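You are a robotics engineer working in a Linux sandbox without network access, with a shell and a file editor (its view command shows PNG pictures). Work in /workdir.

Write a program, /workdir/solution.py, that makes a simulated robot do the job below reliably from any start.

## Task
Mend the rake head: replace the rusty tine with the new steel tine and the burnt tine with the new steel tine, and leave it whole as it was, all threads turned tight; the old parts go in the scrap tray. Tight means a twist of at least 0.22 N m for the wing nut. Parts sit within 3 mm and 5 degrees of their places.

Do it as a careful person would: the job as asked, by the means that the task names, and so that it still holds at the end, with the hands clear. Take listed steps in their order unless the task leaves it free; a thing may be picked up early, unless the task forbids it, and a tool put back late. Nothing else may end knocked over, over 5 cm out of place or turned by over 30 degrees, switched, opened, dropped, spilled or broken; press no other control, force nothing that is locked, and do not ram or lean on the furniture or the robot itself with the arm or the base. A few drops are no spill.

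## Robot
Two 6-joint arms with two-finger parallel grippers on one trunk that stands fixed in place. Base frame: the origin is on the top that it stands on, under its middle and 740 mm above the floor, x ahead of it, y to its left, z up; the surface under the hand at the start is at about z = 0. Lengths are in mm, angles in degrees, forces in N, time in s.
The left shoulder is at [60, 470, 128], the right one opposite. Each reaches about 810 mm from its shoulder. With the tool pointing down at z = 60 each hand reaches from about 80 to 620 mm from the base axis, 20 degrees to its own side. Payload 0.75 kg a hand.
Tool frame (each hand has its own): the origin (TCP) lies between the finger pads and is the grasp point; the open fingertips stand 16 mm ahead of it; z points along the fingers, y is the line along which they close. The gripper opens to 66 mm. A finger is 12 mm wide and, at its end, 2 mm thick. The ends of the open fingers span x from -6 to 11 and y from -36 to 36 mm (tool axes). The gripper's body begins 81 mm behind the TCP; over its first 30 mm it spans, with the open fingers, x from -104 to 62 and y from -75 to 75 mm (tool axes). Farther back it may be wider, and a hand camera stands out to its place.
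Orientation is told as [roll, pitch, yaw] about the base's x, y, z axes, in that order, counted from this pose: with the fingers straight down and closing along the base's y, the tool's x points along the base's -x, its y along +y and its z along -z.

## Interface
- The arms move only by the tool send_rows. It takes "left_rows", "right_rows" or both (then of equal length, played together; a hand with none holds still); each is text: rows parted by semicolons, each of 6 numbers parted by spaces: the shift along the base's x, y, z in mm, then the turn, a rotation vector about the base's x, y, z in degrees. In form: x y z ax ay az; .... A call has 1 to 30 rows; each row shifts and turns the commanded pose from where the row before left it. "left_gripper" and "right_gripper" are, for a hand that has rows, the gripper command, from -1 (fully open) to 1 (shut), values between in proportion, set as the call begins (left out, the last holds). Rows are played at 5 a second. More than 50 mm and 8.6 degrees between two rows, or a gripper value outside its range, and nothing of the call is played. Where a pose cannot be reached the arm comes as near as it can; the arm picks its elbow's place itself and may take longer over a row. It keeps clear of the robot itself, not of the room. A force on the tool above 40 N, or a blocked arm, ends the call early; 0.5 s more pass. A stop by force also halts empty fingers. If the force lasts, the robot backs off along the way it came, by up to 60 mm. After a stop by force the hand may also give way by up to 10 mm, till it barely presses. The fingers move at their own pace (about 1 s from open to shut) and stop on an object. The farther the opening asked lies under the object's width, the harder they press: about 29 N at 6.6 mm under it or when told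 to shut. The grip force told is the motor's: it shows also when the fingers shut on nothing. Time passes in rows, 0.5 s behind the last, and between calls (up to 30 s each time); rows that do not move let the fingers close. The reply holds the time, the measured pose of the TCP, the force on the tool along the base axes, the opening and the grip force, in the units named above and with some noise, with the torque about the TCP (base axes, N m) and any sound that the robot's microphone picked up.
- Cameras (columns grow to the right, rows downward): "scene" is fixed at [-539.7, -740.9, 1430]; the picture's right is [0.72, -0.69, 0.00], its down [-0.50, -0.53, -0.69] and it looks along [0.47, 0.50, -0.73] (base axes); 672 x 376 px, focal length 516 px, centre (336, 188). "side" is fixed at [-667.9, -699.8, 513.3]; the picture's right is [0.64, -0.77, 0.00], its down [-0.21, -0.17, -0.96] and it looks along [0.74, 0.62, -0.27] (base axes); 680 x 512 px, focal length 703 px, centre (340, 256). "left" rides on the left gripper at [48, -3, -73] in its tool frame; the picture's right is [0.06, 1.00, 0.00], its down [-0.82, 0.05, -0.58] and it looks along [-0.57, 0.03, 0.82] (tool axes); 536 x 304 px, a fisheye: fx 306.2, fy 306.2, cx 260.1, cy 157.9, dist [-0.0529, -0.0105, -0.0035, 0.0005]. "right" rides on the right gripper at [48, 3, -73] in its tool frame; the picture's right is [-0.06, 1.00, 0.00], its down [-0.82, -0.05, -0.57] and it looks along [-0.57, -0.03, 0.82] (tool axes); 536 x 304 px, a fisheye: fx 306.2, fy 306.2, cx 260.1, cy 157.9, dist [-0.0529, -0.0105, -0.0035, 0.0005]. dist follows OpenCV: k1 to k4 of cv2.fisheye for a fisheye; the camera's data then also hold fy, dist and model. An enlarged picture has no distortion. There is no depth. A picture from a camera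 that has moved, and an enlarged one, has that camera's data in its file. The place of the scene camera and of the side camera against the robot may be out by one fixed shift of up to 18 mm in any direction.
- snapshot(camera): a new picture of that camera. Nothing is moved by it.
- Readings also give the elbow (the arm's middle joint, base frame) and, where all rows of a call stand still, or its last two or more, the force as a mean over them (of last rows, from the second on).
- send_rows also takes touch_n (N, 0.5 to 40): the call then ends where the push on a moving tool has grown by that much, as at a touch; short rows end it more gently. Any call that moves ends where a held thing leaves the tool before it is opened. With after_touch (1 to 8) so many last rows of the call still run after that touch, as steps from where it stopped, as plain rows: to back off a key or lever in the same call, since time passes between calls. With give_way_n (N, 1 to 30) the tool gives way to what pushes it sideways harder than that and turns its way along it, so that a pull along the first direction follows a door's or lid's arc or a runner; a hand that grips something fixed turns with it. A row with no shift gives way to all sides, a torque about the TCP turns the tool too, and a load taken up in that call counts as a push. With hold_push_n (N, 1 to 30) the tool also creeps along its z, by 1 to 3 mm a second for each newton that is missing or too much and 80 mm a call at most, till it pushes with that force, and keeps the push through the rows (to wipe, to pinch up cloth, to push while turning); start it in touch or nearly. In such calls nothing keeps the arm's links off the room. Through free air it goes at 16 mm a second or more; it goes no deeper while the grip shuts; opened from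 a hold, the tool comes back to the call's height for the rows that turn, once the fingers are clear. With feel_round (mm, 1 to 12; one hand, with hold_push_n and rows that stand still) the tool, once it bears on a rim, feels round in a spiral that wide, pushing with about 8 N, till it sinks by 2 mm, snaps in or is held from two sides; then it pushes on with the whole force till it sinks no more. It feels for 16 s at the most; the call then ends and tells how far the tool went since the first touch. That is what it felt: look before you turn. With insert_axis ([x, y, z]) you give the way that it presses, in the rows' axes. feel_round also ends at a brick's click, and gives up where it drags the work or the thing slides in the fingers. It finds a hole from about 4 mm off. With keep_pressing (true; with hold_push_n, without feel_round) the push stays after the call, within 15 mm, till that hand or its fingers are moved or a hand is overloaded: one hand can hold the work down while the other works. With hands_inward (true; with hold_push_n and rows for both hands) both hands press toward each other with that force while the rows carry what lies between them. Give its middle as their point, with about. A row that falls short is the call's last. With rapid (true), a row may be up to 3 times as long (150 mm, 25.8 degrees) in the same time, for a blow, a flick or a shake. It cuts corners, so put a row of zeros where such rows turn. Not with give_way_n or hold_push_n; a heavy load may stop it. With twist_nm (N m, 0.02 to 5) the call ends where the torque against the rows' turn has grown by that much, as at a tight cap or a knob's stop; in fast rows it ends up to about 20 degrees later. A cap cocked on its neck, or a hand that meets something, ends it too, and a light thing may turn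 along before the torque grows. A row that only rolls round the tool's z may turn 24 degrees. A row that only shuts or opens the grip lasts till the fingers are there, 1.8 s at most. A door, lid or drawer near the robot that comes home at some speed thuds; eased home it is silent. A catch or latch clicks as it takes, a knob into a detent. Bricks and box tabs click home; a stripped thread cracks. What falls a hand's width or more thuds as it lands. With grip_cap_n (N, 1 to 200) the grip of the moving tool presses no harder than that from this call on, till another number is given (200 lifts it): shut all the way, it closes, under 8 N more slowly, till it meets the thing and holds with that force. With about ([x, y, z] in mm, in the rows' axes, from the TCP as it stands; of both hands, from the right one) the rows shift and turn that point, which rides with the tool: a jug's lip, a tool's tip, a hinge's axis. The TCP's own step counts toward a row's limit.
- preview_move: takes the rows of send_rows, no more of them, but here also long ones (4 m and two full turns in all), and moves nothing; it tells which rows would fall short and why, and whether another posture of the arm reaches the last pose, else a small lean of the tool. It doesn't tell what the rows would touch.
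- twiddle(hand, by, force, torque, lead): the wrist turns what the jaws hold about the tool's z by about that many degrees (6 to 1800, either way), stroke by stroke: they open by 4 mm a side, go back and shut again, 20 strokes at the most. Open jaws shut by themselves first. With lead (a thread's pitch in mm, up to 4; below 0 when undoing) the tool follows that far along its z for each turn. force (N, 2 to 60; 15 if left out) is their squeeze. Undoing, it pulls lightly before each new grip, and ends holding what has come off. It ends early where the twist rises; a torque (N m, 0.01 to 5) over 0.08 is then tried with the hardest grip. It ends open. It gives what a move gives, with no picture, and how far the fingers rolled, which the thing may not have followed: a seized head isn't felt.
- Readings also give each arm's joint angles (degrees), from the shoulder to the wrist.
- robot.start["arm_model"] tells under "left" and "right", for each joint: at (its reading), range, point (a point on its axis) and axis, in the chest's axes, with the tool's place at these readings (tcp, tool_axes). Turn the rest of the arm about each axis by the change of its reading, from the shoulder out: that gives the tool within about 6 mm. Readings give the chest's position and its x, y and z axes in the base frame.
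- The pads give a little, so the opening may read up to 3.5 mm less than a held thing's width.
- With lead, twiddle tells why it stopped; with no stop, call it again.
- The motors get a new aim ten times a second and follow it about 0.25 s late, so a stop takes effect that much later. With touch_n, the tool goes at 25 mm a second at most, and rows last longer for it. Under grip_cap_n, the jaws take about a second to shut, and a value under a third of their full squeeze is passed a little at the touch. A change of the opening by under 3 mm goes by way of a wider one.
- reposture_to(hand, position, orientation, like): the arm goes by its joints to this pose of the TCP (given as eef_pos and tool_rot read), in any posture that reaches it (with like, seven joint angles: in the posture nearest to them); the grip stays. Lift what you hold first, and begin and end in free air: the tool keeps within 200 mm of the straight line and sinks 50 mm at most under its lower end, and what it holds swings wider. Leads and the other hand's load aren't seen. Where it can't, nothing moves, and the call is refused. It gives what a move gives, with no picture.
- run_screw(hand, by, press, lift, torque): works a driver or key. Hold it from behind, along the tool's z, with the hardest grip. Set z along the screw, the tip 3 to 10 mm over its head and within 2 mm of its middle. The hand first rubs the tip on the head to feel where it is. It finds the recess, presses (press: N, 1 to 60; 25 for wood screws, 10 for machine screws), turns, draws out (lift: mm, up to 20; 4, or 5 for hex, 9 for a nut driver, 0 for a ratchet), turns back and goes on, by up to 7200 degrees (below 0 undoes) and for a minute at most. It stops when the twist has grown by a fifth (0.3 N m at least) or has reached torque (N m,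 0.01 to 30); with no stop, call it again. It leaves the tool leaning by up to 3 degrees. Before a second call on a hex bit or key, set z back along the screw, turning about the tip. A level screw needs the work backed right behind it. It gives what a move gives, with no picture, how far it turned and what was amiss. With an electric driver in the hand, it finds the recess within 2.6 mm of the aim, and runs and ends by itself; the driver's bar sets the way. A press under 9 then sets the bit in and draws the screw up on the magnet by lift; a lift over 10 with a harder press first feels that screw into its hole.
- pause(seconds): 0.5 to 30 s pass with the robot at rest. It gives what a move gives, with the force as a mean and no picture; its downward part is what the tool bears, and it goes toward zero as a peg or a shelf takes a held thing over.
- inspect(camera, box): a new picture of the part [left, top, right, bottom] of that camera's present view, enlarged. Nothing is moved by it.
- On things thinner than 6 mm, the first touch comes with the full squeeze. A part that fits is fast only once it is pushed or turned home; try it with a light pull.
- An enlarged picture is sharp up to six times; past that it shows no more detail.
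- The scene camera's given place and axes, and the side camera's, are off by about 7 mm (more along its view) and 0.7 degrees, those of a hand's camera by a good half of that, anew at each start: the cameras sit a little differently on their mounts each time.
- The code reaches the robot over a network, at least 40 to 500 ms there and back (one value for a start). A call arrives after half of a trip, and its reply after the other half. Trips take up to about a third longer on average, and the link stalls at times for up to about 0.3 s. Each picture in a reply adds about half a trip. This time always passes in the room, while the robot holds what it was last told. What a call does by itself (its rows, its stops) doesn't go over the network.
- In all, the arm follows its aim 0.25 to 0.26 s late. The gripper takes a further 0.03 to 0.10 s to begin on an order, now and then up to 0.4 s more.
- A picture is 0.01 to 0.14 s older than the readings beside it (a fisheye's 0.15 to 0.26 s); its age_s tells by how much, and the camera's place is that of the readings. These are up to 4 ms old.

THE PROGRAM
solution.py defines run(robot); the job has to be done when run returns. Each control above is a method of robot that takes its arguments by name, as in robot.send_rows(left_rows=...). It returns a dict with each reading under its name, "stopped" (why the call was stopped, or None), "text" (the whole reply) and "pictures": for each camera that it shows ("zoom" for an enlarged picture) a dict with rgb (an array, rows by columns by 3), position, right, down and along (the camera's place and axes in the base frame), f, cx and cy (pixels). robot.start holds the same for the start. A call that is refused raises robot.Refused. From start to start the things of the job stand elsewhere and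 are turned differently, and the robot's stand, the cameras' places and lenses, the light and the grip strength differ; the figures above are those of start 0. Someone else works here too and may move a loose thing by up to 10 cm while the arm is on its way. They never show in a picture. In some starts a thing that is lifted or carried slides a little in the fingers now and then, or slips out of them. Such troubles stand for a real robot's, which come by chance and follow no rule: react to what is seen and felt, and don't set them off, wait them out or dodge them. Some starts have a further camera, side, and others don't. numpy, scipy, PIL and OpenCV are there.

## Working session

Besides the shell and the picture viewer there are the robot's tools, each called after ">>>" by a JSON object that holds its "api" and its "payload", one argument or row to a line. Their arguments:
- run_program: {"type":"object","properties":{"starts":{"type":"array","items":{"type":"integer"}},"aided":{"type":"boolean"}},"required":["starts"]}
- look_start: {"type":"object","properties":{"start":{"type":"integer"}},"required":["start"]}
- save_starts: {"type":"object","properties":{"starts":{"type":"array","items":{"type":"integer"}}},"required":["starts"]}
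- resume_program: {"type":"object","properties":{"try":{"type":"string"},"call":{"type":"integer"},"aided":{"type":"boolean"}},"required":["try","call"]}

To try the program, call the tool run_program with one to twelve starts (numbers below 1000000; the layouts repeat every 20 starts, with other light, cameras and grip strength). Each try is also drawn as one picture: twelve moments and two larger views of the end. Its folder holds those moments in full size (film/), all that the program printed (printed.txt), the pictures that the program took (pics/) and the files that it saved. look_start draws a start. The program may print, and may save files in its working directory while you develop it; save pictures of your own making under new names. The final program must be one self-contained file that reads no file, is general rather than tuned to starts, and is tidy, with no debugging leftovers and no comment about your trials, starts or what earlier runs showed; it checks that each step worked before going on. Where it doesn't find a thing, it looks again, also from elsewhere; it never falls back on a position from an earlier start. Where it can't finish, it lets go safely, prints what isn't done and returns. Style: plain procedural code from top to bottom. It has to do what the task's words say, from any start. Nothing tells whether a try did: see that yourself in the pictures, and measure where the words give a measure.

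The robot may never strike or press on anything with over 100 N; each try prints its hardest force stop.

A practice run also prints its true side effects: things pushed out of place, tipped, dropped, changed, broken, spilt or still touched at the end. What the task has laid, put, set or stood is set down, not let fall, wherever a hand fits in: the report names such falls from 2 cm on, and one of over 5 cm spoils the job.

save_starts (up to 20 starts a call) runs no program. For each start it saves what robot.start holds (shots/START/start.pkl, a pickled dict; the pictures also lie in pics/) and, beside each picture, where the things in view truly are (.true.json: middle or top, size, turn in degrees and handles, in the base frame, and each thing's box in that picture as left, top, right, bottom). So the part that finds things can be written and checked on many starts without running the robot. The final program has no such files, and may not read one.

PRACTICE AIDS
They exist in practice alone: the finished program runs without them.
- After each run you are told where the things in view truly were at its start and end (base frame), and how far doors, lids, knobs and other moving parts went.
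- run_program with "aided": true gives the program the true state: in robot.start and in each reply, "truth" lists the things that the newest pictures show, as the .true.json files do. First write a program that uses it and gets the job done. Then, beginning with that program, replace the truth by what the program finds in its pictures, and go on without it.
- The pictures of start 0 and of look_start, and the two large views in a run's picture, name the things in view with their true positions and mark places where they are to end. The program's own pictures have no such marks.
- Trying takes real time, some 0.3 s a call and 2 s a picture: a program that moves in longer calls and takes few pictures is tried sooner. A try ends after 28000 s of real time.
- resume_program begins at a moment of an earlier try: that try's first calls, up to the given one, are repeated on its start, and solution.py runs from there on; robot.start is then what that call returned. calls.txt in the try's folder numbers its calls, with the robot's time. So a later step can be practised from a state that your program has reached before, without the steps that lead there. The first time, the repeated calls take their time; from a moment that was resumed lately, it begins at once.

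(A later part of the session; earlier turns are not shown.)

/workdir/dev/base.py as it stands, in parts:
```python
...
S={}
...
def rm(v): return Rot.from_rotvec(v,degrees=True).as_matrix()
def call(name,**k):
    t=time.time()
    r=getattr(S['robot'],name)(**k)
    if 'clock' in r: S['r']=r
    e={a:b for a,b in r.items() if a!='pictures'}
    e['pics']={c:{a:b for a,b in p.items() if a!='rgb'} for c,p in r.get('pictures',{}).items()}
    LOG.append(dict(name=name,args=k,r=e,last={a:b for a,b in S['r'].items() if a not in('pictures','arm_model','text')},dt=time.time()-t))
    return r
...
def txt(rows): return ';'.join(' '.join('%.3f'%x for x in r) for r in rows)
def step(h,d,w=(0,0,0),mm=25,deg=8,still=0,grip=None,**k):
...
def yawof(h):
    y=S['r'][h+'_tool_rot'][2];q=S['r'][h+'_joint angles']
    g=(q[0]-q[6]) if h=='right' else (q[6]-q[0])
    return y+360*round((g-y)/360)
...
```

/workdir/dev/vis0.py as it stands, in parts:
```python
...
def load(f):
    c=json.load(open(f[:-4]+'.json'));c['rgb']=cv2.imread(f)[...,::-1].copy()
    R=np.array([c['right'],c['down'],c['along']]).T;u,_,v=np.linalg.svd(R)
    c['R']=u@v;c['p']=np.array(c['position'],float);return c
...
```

View /workdir/pics/a.png

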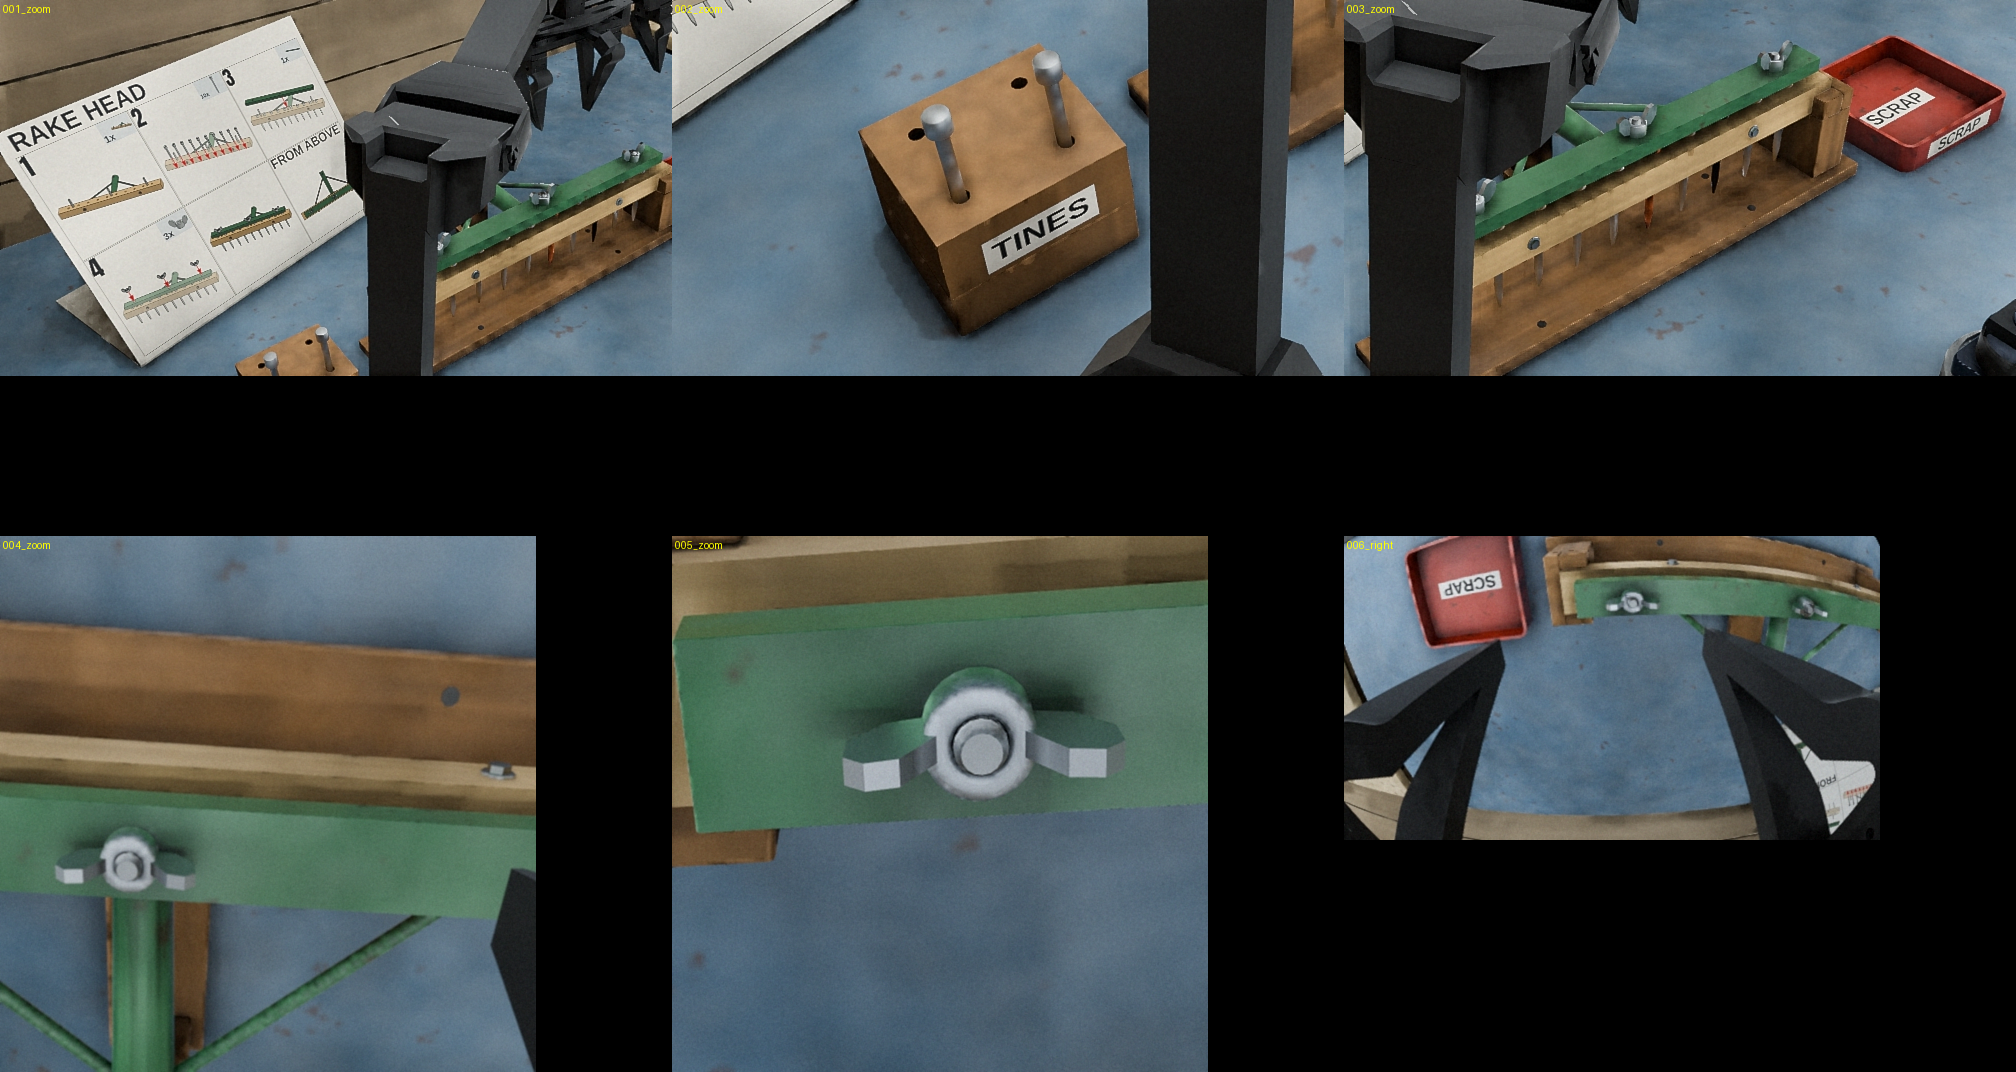

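View /workdir/pics/b.png

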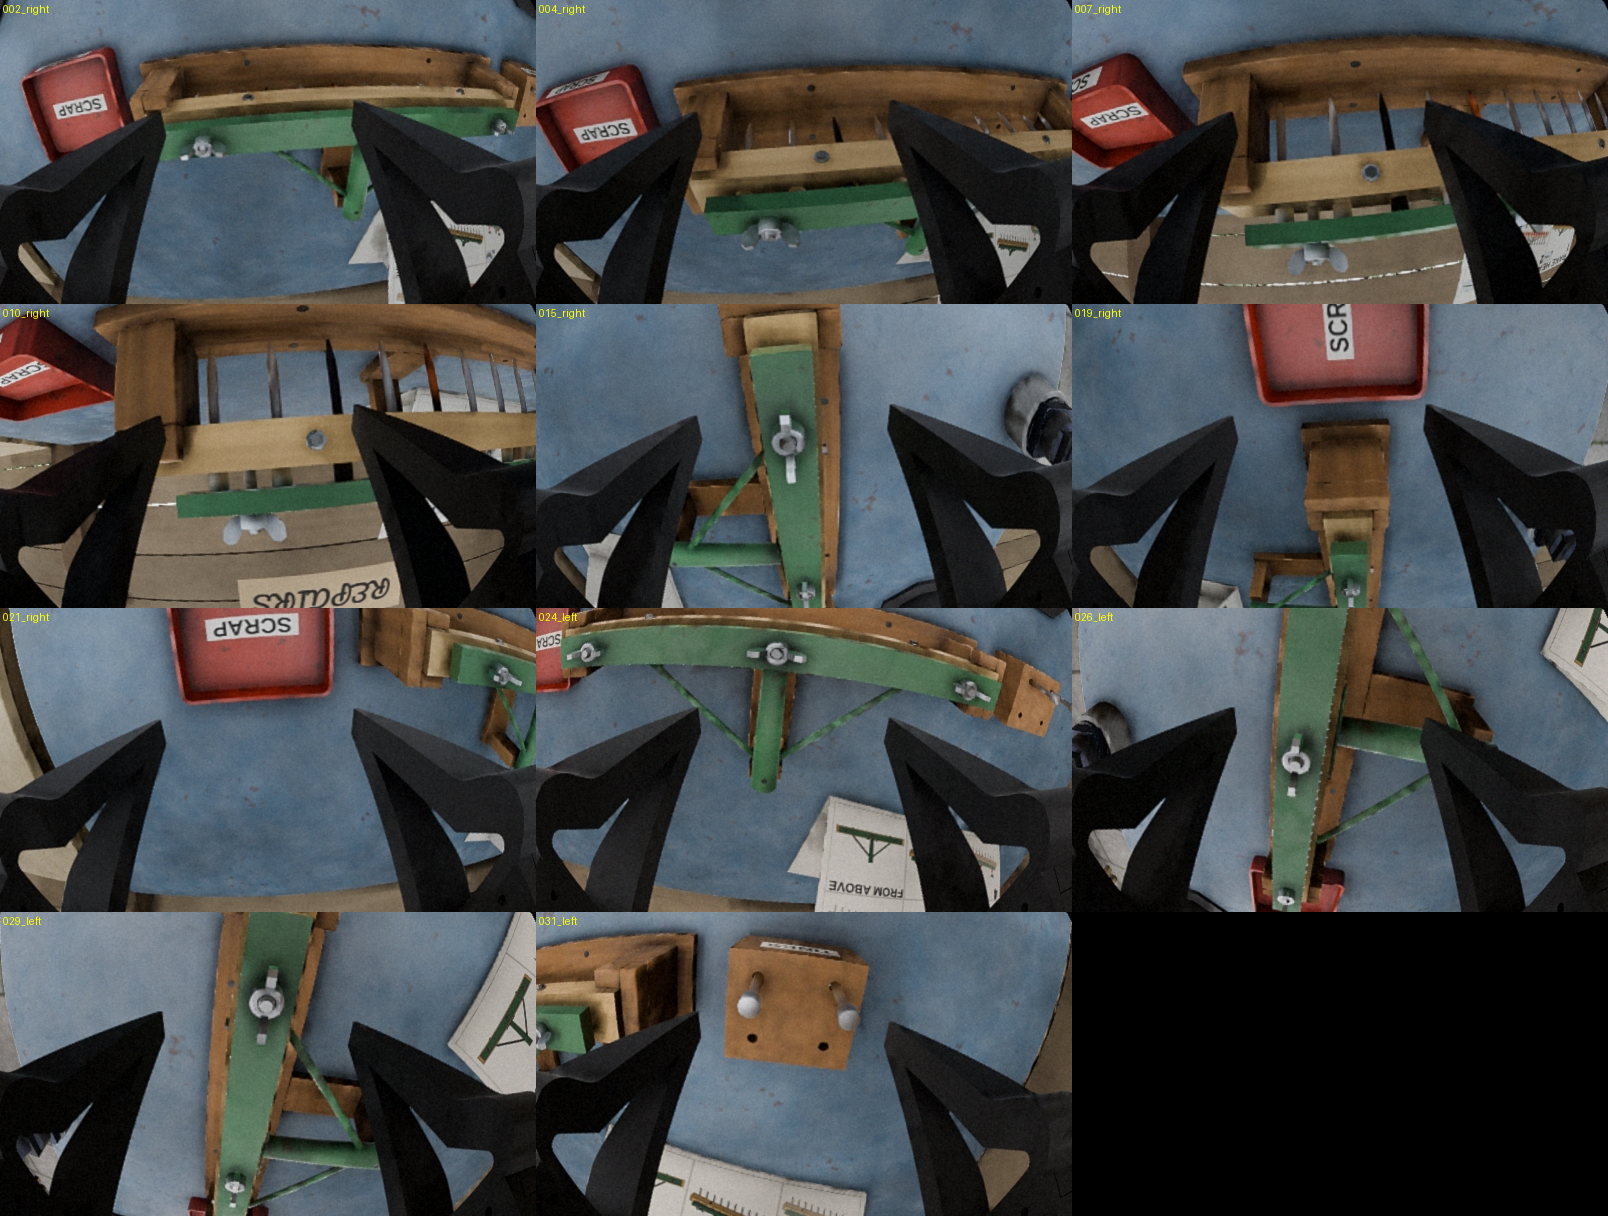

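View /workdir/pics/c.png

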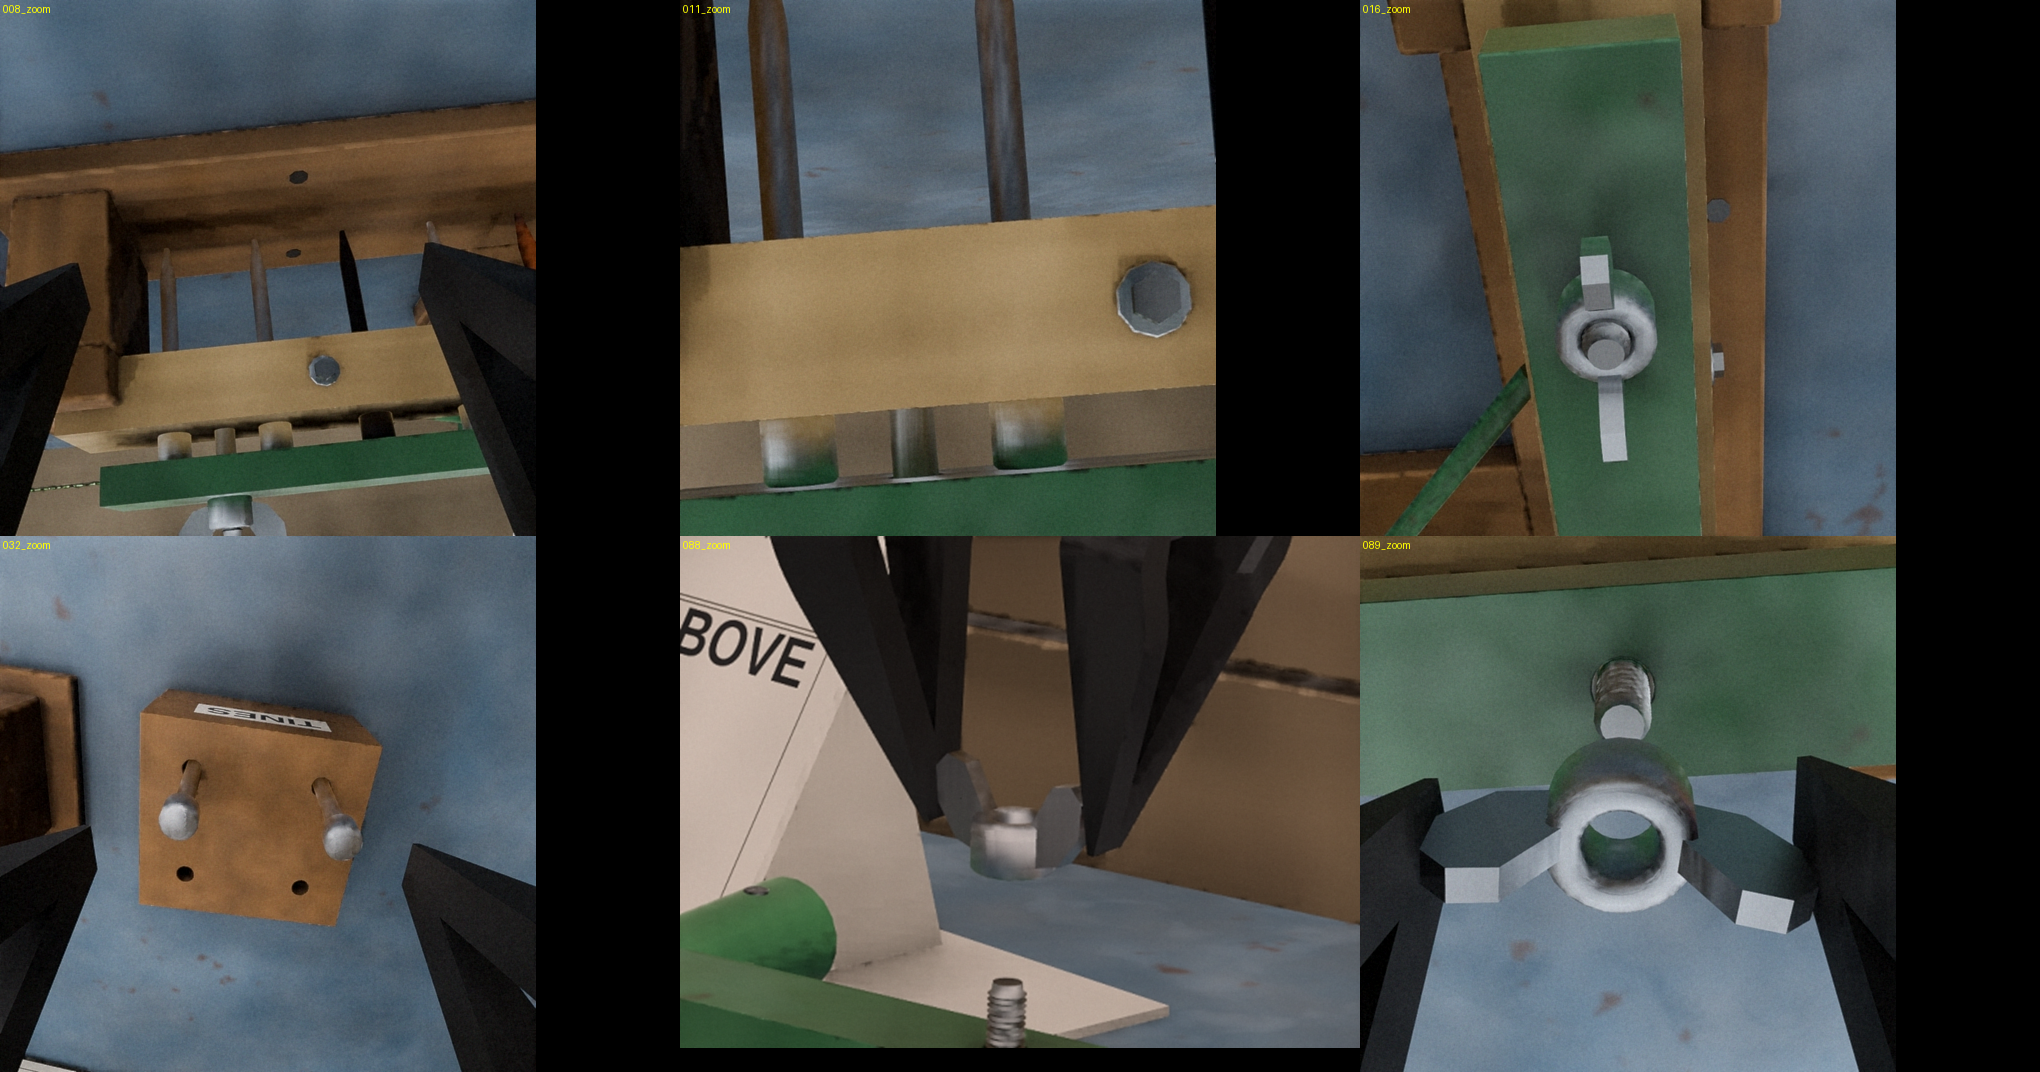

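```bash
cd /workdir && tail -12 runs/009_start0/calls.txt | cut -c1-220; tail -8 runs/009_start0/printed.txt | cut -c1-220
cat > dev/e6.py <<'EOF'
def roll(h,ax,deg,wait=0,dz=0,per=23,**k):
    n=int(np.ceil(abs(deg)/per))
    rows=[[0]*6]*wait+[[0,0,dz/n]+list(ax*deg/n)]*n
    return call('send_rows',**{h+'_rows':txt(rows)},**k)
def sh(tag):
    r=S['r'];print(tag,r['right_eef_pos'],round(yawof('right'),1),'Fz',r['right_force'][2],'Tz',r['right_wrist_torque'][2],'w',r['right_gripper_width'],r['stopped'] or '',r.get('sound') or '')
def main(robot):
    h='right'
    ax=rm([-.55,-.15,0])@[0,0,1];sh('s')
    step(h,[0,0,-13],mm=4);sh('down')
    call('inspect',camera='side',box=[385,225,445,285])
    for i in range(16):
        y0=yawof(h)
        r=roll(h,ax,-180,wait=2,dz=-.6,right_gripper=1,twist_nm=.15);sh('t%d'%i)
        if r['stopped']: break
        if i in(1,3): call('inspect',camera='side',box=[385,225,445,285])
        roll(h,ax,180,wait=1,right_gripper=-.6)
    print(r['text'][:600])
    call('inspect',camera='side',box=[385,225,445,285])
    for i in range(14):
        r=roll(h,ax,-3);sh('f%d'%i)
        if r['right_wrist_torque'][2]>.6: break
    call('inspect',camera='side',box=[385,225,445,285])
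EOF
cd dev && cat base.py e6.py > ../solution.py
```

```text
58 114.5 s send_rows
59 118.4 s send_rows
60 121.8 s send_rows
61 122.2 s inspect
62 126.2 s send_rows
63 129.4 s send_rows
64 130.7 s send_rows
65 131.0 s inspect
66 132.3 s send_rows
67 132.6 s inspect
68 133.1 s inspect
69 133.7 s snapshot
 126.2 [314.4, -64.9, 164.2] [-1.9, 0.9, 1.2] F [5.0, 7.0, 0.4] T [0.1, 0.0, 0.05] w 53.1 0.0 
turn 12 129.4 [313.6, -67.0, 164.6] [2.4, -0.9, 179.8] F [1.8, 3.2, 0.0] T [-0.04, 0.05, -0.08] w 38.3 29.3 
pull 130.7 [313.1, -67.9, 172.0] [2.7, -1.2, -179.8] F [-2.4, -4.2, -5.3] T [0.08, -0.05, -0.1] w 38.3 28.8 
 132.3 [313.4, -67.1, 193.8] [2.4, -1.0, -179.7] F [-3.6, -6.1, -5.3] T [0.05, -0.04, -0.09] w 38.3 28.8 
```

```bash
cd /workdir && tail -22 solution.py
```

```text
    n=int(np.ceil(abs(deg)/per))
    rows=[[0]*6]*wait+[[0,0,dz/n]+list(ax*deg/n)]*n
    return call('send_rows',**{h+'_rows':txt(rows)},**k)
def sh(tag):
    r=S['r'];print(tag,r['right_eef_pos'],round(yawof('right'),1),'Fz',r['right_force'][2],'Tz',r['right_wrist_torque'][2],'w',r['right_gripper_width'],r['stopped'] or '',r.get('sound') or '')
def main(robot):
    h='right'
    ax=rm([-.55,-.15,0])@[0,0,1];sh('s')
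    step(h,[0,0,-13],mm=4);sh('down')
    call('inspect',camera='side',box=[385,225,445,285])
    for i in range(16):
        y0=yawof(h)
        r=roll(h,ax,-180,wait=2,dz=-.6,right_gripper=1,twist_nm=.15);sh('t%d'%i)
        if r['stopped']: break
        if i in(1,3): call('inspect',camera='side',box=[385,225,445,285])
        roll(h,ax,180,wait=1,right_gripper=-.6)
    print(r['text'][:600])
    call('inspect',camera='side',box=[385,225,445,285])
    for i in range(14):
        r=roll(h,ax,-3);sh('f%d'%i)
        if r['right_wrist_torque'][2]>.6: break
    call('inspect',camera='side',box=[385,225,445,285])
```

>>> {"api": "resume_program", "payload": {
  "try": "009_start0",
  "call": 65
}}

```text
start 0: the program ran to its end; ended at 249 s after 47 calls; force stops 0; side effects: rake nut is still touched; picture: runs/010_start0/film.png
truly, at the start (base frame, mm): steel tine middle [310.0, 280.0, 72.0], turned -90.0 degrees; steel tine middle [310.0, 240.0, 72.0], turned -90.0 degrees; steel tine middle [310.0, 200.0, 72.0], turned -90.0 degrees; steel tine middle [310.0, 160.0, 72.0], turned -90.0 degrees; steel tine middle [310.0, 120.0, 72.0], turned -90.0 degrees; steel tine middle [286.0, 474.0, 79.0], turned -90.0 degrees; steel tine middle [310.0, 40.0, 72.0], turned -90.0 degrees; steel tine middle [286.0, 418.0, 79.0], turned -90.0 degrees; steel tine middle [310.0, -40.0, 72.0], turned -90.0 degrees; steel tine middle [310.0, -80.0, 72.0], turned -90.0 degrees; keeper strip middle [310.0, 100.0, 127.0], turned -90.0 degrees; wing nut middle [310.0, 260.0, 144.0], turned -90.0 degrees; wing nut middle [310.0, 100.0, 144.0], turned -90.0 degrees; wing nut middle [310.0, -60.0, 144.0], turned -90.0 degrees; rusty tine middle [310.0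, 80.0, 72.0], turned -90.0 degrees; burnt tine middle [310.0, 0.0, 72.0], turned -90.0 degrees
truly, at the end (base frame, mm): steel tine middle [309.0, 280.0, 72.0], turned -90.0 degrees; steel tine middle [309.0, 240.0, 72.0], turned -90.0 degrees; steel tine middle [309.0, 200.0, 72.0], turned -90.0 degrees; steel tine middle [309.0, 160.0, 72.0], turned -90.0 degrees; steel tine middle [309.0, 120.0, 72.0], turned -90.0 degrees; steel tine middle [286.0, 474.0, 79.0], turned -90.0 degrees; steel tine middle [309.0, 40.0, 71.0], turned -90.0 degrees; steel tine middle [286.0, 418.0, 79.0], turned -90.0 degrees; steel tine middle [309.0, -40.0, 71.0], turned -90.0 degrees; steel tine middle [309.0, -80.0, 71.0], turned -90.0 degrees; keeper strip middle [310.0, 100.0, 127.0], turned -90.0 degrees; wing nut middle [309.0, 260.0, 144.0], turned -90.0 degrees; wing nut middle [309.0, 100.0, 144.0], turned -90.0 degrees; wing nut middle [309.0, -60.0, 144.0], turned -160.0 degrees; rusty tine middle [309.0, 80.0, 71.0], turned -90.0 degrees; burnt tine middle [309.0, 0.0, 71.0], turned -90.0 degrees
s [313.0, -67.7, 172.2] 180.2 Fz -4.7 Tz -0.08 w 38.3  
down [313.9, -66.2, 170.3] 180.3 Fz 8.6 Tz -0.09 w 38.3  
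t0 [314.6, -67.0, 166.2] 1.1 Fz 1.4 Tz 0.04 w 38.3  
t1 [314.3, -67.5, 166.2] 0.9 Fz -0.4 Tz 0.1 w 38.3  
t2 [313.8, -67.4, 165.7] 0.7 Fz 0.5 Tz 0.11 w 38.3  
t3 [314.3, -67.0, 164.8] 1.3 Fz 0.3 Tz 0.1 w 38.3  
t4 [313.7, -67.1, 163.5] 1.2 Fz 0.1 Tz 0.08 w 38.6  
t5 [314.2, -67.1, 163.0] 1.1 Fz 3.9 Tz 0.07 w 38.6  
t6 [314.2, -67.2, 162.3] 0.9 Fz 4.8 Tz 0.14 w 38.6  
t7 [314.5, -67.5, 161.3] 1.2 Fz 4.3 Tz 0.07 w 38.6  
t8 [314.4, -67.3, 161.3] 1.2 Fz -0.1 Tz 0.13 w 38.6  
t9 [314.1, -67.4, 160.2] 1.4 Fz 5.8 Tz 0.1 w 38.6  
t10 [313.9, -67.1, 158.6] 1.1 Fz 6.8 Tz 0.09 w 38.6  
t11 [314.4, -67.0, 157.5] 1.3 Fz 1.9 Tz 0.05 w 38.3  
t12 [314.5, -67.4, 156.2] 1.2 Fz 5.1 Tz 0.1 w 38.3  
t13 [313.6, -67.3, 156.1] 133.0 Fz 3.6 Tz -0.34 w 38.3 stopped in row 5 (right hand): the torque grew by the amount asked; the commanded pose is now the measured one 
clock: 233.3
left_eef_pos: [287.2, 207.2, 298.1]
left_tool_rot: [0.9, 0.8, -0.2]
left_force: [0.7, 0.1, 0.5]
left_wrist_torque: [-0.03, -0.01, -0.01]
left_gripper_width: 66.0
left_grasp_force: 0.0
left_joint angles: [49.2, 0.0, 0.0, 76.5, 0.0, 104.7, 49.0]
left_elbow: [99.0, 425.0, 427.8]
right_eef_pos: [313.6, -67.3, 156.1]
right_tool_rot: [1.8, 1.0, 133.0]
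right_force: [1.7, 3.3, 3.6]
right_wrist_torque: [-0.14, 0.05, -0.34]
right_gripper_width: 38.3
right_grasp_force: 28.7
right_joint angles: [58.0, 25.7, 0.0, 67.5, -0.5, 88.8, -75.0]
right_elbow: [157.0, -314.1, 373.0]
right joints allow a
f0 [313.6, -67.2, 156.1] 132.1 Fz -0.2 Tz 0.34 w 38.3  
f1 [313.6, -67.2, 156.1] 129.0 Fz 1.1 Tz 0.39 w 38.3  
f2 [313.6, -67.2, 156.0] 126.2 Fz 1.9 Tz 0.42 w 38.3  
f3 [313.6, -67.2, 156.0] 123.1 Fz -0.1 Tz 0.44 w 38.3  
f4 [313.6, -67.0, 156.1] 120.2 Fz 2.0 Tz 0.5 w 38.3  
f5 [313.6, -66.8, 156.0] 117.0 Fz 1.5 Tz 0.48 w 38.3  
f6 [313.5, -66.6, 156.0] 114.4 Fz 2.5 Tz 0.49 w 38.3  
f7 [313.5, -66.6, 155.8] 111.2 Fz 0.7 Tz 0.54 w 38.3  
f8 [313.6, -66.6, 155.8] 108.3 Fz -0.3 Tz 0.56 w 38.3  
f9 [313.6, -66.4, 155.7] 104.9 Fz 1.5 Tz 0.39 w 38.3  
f10 [313.6, -66.3, 155.7] 102.1 Fz -1.1 Tz 0.39 w 38.3  
f11 [313.8, -67.1, 155.7] 98.7 Fz -0.1 Tz 0.25 w 38.0  
f12 [313.7, -66.4, 155.6] 95.5 Fz 1.2 Tz 0.23 w 38.0  
f13 [313.7, -66.5, 155.7] 92.8 Fz 0.0 Tz 0.27 w 37.3
```

```bash
cd /workdir && python3 -c "
import pickle,numpy as np
s=pickle.load(open('shots/0/start.pkl','rb'))
am=s['arm_model']['right'];print({k:v for k,v in am.items()})
print([k for k in s]);print({k:v for k,v in s['pictures']['right'].items() if k!='rgb'})
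L=pickle.load(open('runs/010_start0/log.pkl','rb'));print(L[-1]['r']['pics']);print(L[-2]['r']['text'][600:])
e=[e for e in L if e['r'].get('stopped')][0];print(e['r']['text'][560:]);print([k for k in e['r']])
"; cat runs/010_start0/pics/*zoom.json | tail -1 | cut -c1-500; cat shots/0/pics/000_right.true.json | tr '{' '\n' | grep -v -E 'tine|nut|strip' | cut -c1-300
```

```text
{'at': [60.84, 22.43, 0.0, 45.34, 0.06, 113.49, 60.45], 'range': [[-175.0, 175.0], [-104.0, 70.0], [0.0, 0.0], [2.0, 178.0], [-175.0, 175.0], [-105.0, 126.0], [-175.0, 175.0]], 'point': [[60.0, -470.0, -48.0], [60.0, -470.0, 0.0], [60.0, -470.0, 0.0], [142.6, -322.0, 254.6], [232.8, -160.3, 330.3], [277.9, -79.5, 368.2], [276.7, -81.4, 263.4]], 'axis': [[0.0, 0.0, 1.0], [-0.8733, 0.4872, 0.0], [0.0, 0.0, 0.0], [-0.8733, 0.4872, 0.0], [0.451, 0.8083, 0.3784], [-0.8735, 0.4869, 0.0009], [-0.0115, -0.0187, -0.9998]], 'slides': [False, False, False, False, False, False, False], 'tcp': [275.7, -83.2, 168.5], 'tool_axes': [[-0.9999, -0.0064, 0.0108], [-0.0066, 0.9998, -0.0186], [-0.0107, -0.0187, -0.9998]]}
['stopped', 'text', 'clock', 'left_eef_pos', 'left_tool_rot', 'left_force', 'left_wrist_torque', 'left_gripper_width', 'left_grasp_force', 'left_joint angles', 'left_elbow', 'right_eef_pos', 'right_tool_rot', 'right_force', 'right_wrist_torque', 'right_gripper_width', 'right_grasp_force', 'right_joint angles', 'right_elbow', 'chest position', 'chest axes', 'pictures', 'arm_model']
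{'position': array([228.2, -78.2, 371.3]), 'right': array([ 0.0547,  0.9983, -0.0184]), 'down': array([ 0.8226, -0.0346,  0.5677]), 'along': array([ 0.566 , -0.0462, -0.823 ]), 'f': 306.2, 'cx': 260.1, 'cy': 157.9, 'fy': 306.2, 'dist': array([-0.0529, -0.0105, -0.0035,  0.0005]), 'model': 'fisheye', 'age_s': 0.215}
{'zoom': {'position': array([-667.9, -699.8,  513.3]), 'right': array([ 0.6402, -0.7682,  0.    ]), 'down': array([-0.2095, -0.1746, -0.9621]), 'along': array([ 0.7391,  0.6159, -0.2727]), 'f': 6002.0, 'cx': -300.0, 'cy': 264.5, 'age_s': 0.071}}
rn about the tool's z of: [210.0, -140.0]
chest position: [-0.0, 0.2, 128.1]
chest axes: [[1.0, 0.0, 0.0], [0.0, 1.0, 0.0], [0.0, 0.0, 1.0]]
7.0, -314.1, 373.0]
right joints allow a turn about the tool's z of: [250.0, -100.0]
chest position: [-0.0, 0.2, 128.1]
chest axes: [[1.0, 0.0, 0.0], [0.0, 1.0, 0.0], [0.0, 0.0, 1.0]]
stopped in row 5 (right hand): the torque grew by the amount asked; the commanded pose is now the measured one
['stopped', 'text', 'clock', 'left_eef_pos', 'left_tool_rot', 'left_force', 'left_wrist_torque', 'left_gripper_width', 'left_grasp_force', 'left_joint angles', 'left_elbow', 'right_eef_pos', 'right_tool_rot', 'right_force', 'right_wrist_torque', 'right_gripper_width', 'right_grasp_force', 'right_joint angles', 'right_elbow', "right joints allow a turn about the tool's z of", 'chest position', 'chest axes', 'stopped in row 5 (right hand)', 'pics']
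{"position": [-667.9, -699.8, 513.3], "right": [0.6402, -0.7682, 0.0], "down": [-0.2095, -0.1746, -0.9621], "along": [0.7391, 0.6159, -0.2727], "f": 6002.0, "cx": -300.0, "cy": 264.5, "age_s": 0.058}{"position": [-667.9, -699.8, 513.3], "right": [0.6402, -0.7682, 0.0], "down": [-0.2095, -0.1746, -0.9621], "along": [0.7391, 0.6159, -0.2727], "f": 6002.0, "cx": -300.0, "cy": 264.5, "age_s": 0.107}{"position": [-667.9, -699.8, 513.3], "right": [0.6402, -0.7682, 0.0], "down": [-0.2095, -0.1746, -0.9

"time_s": 0.0, "things": [
```

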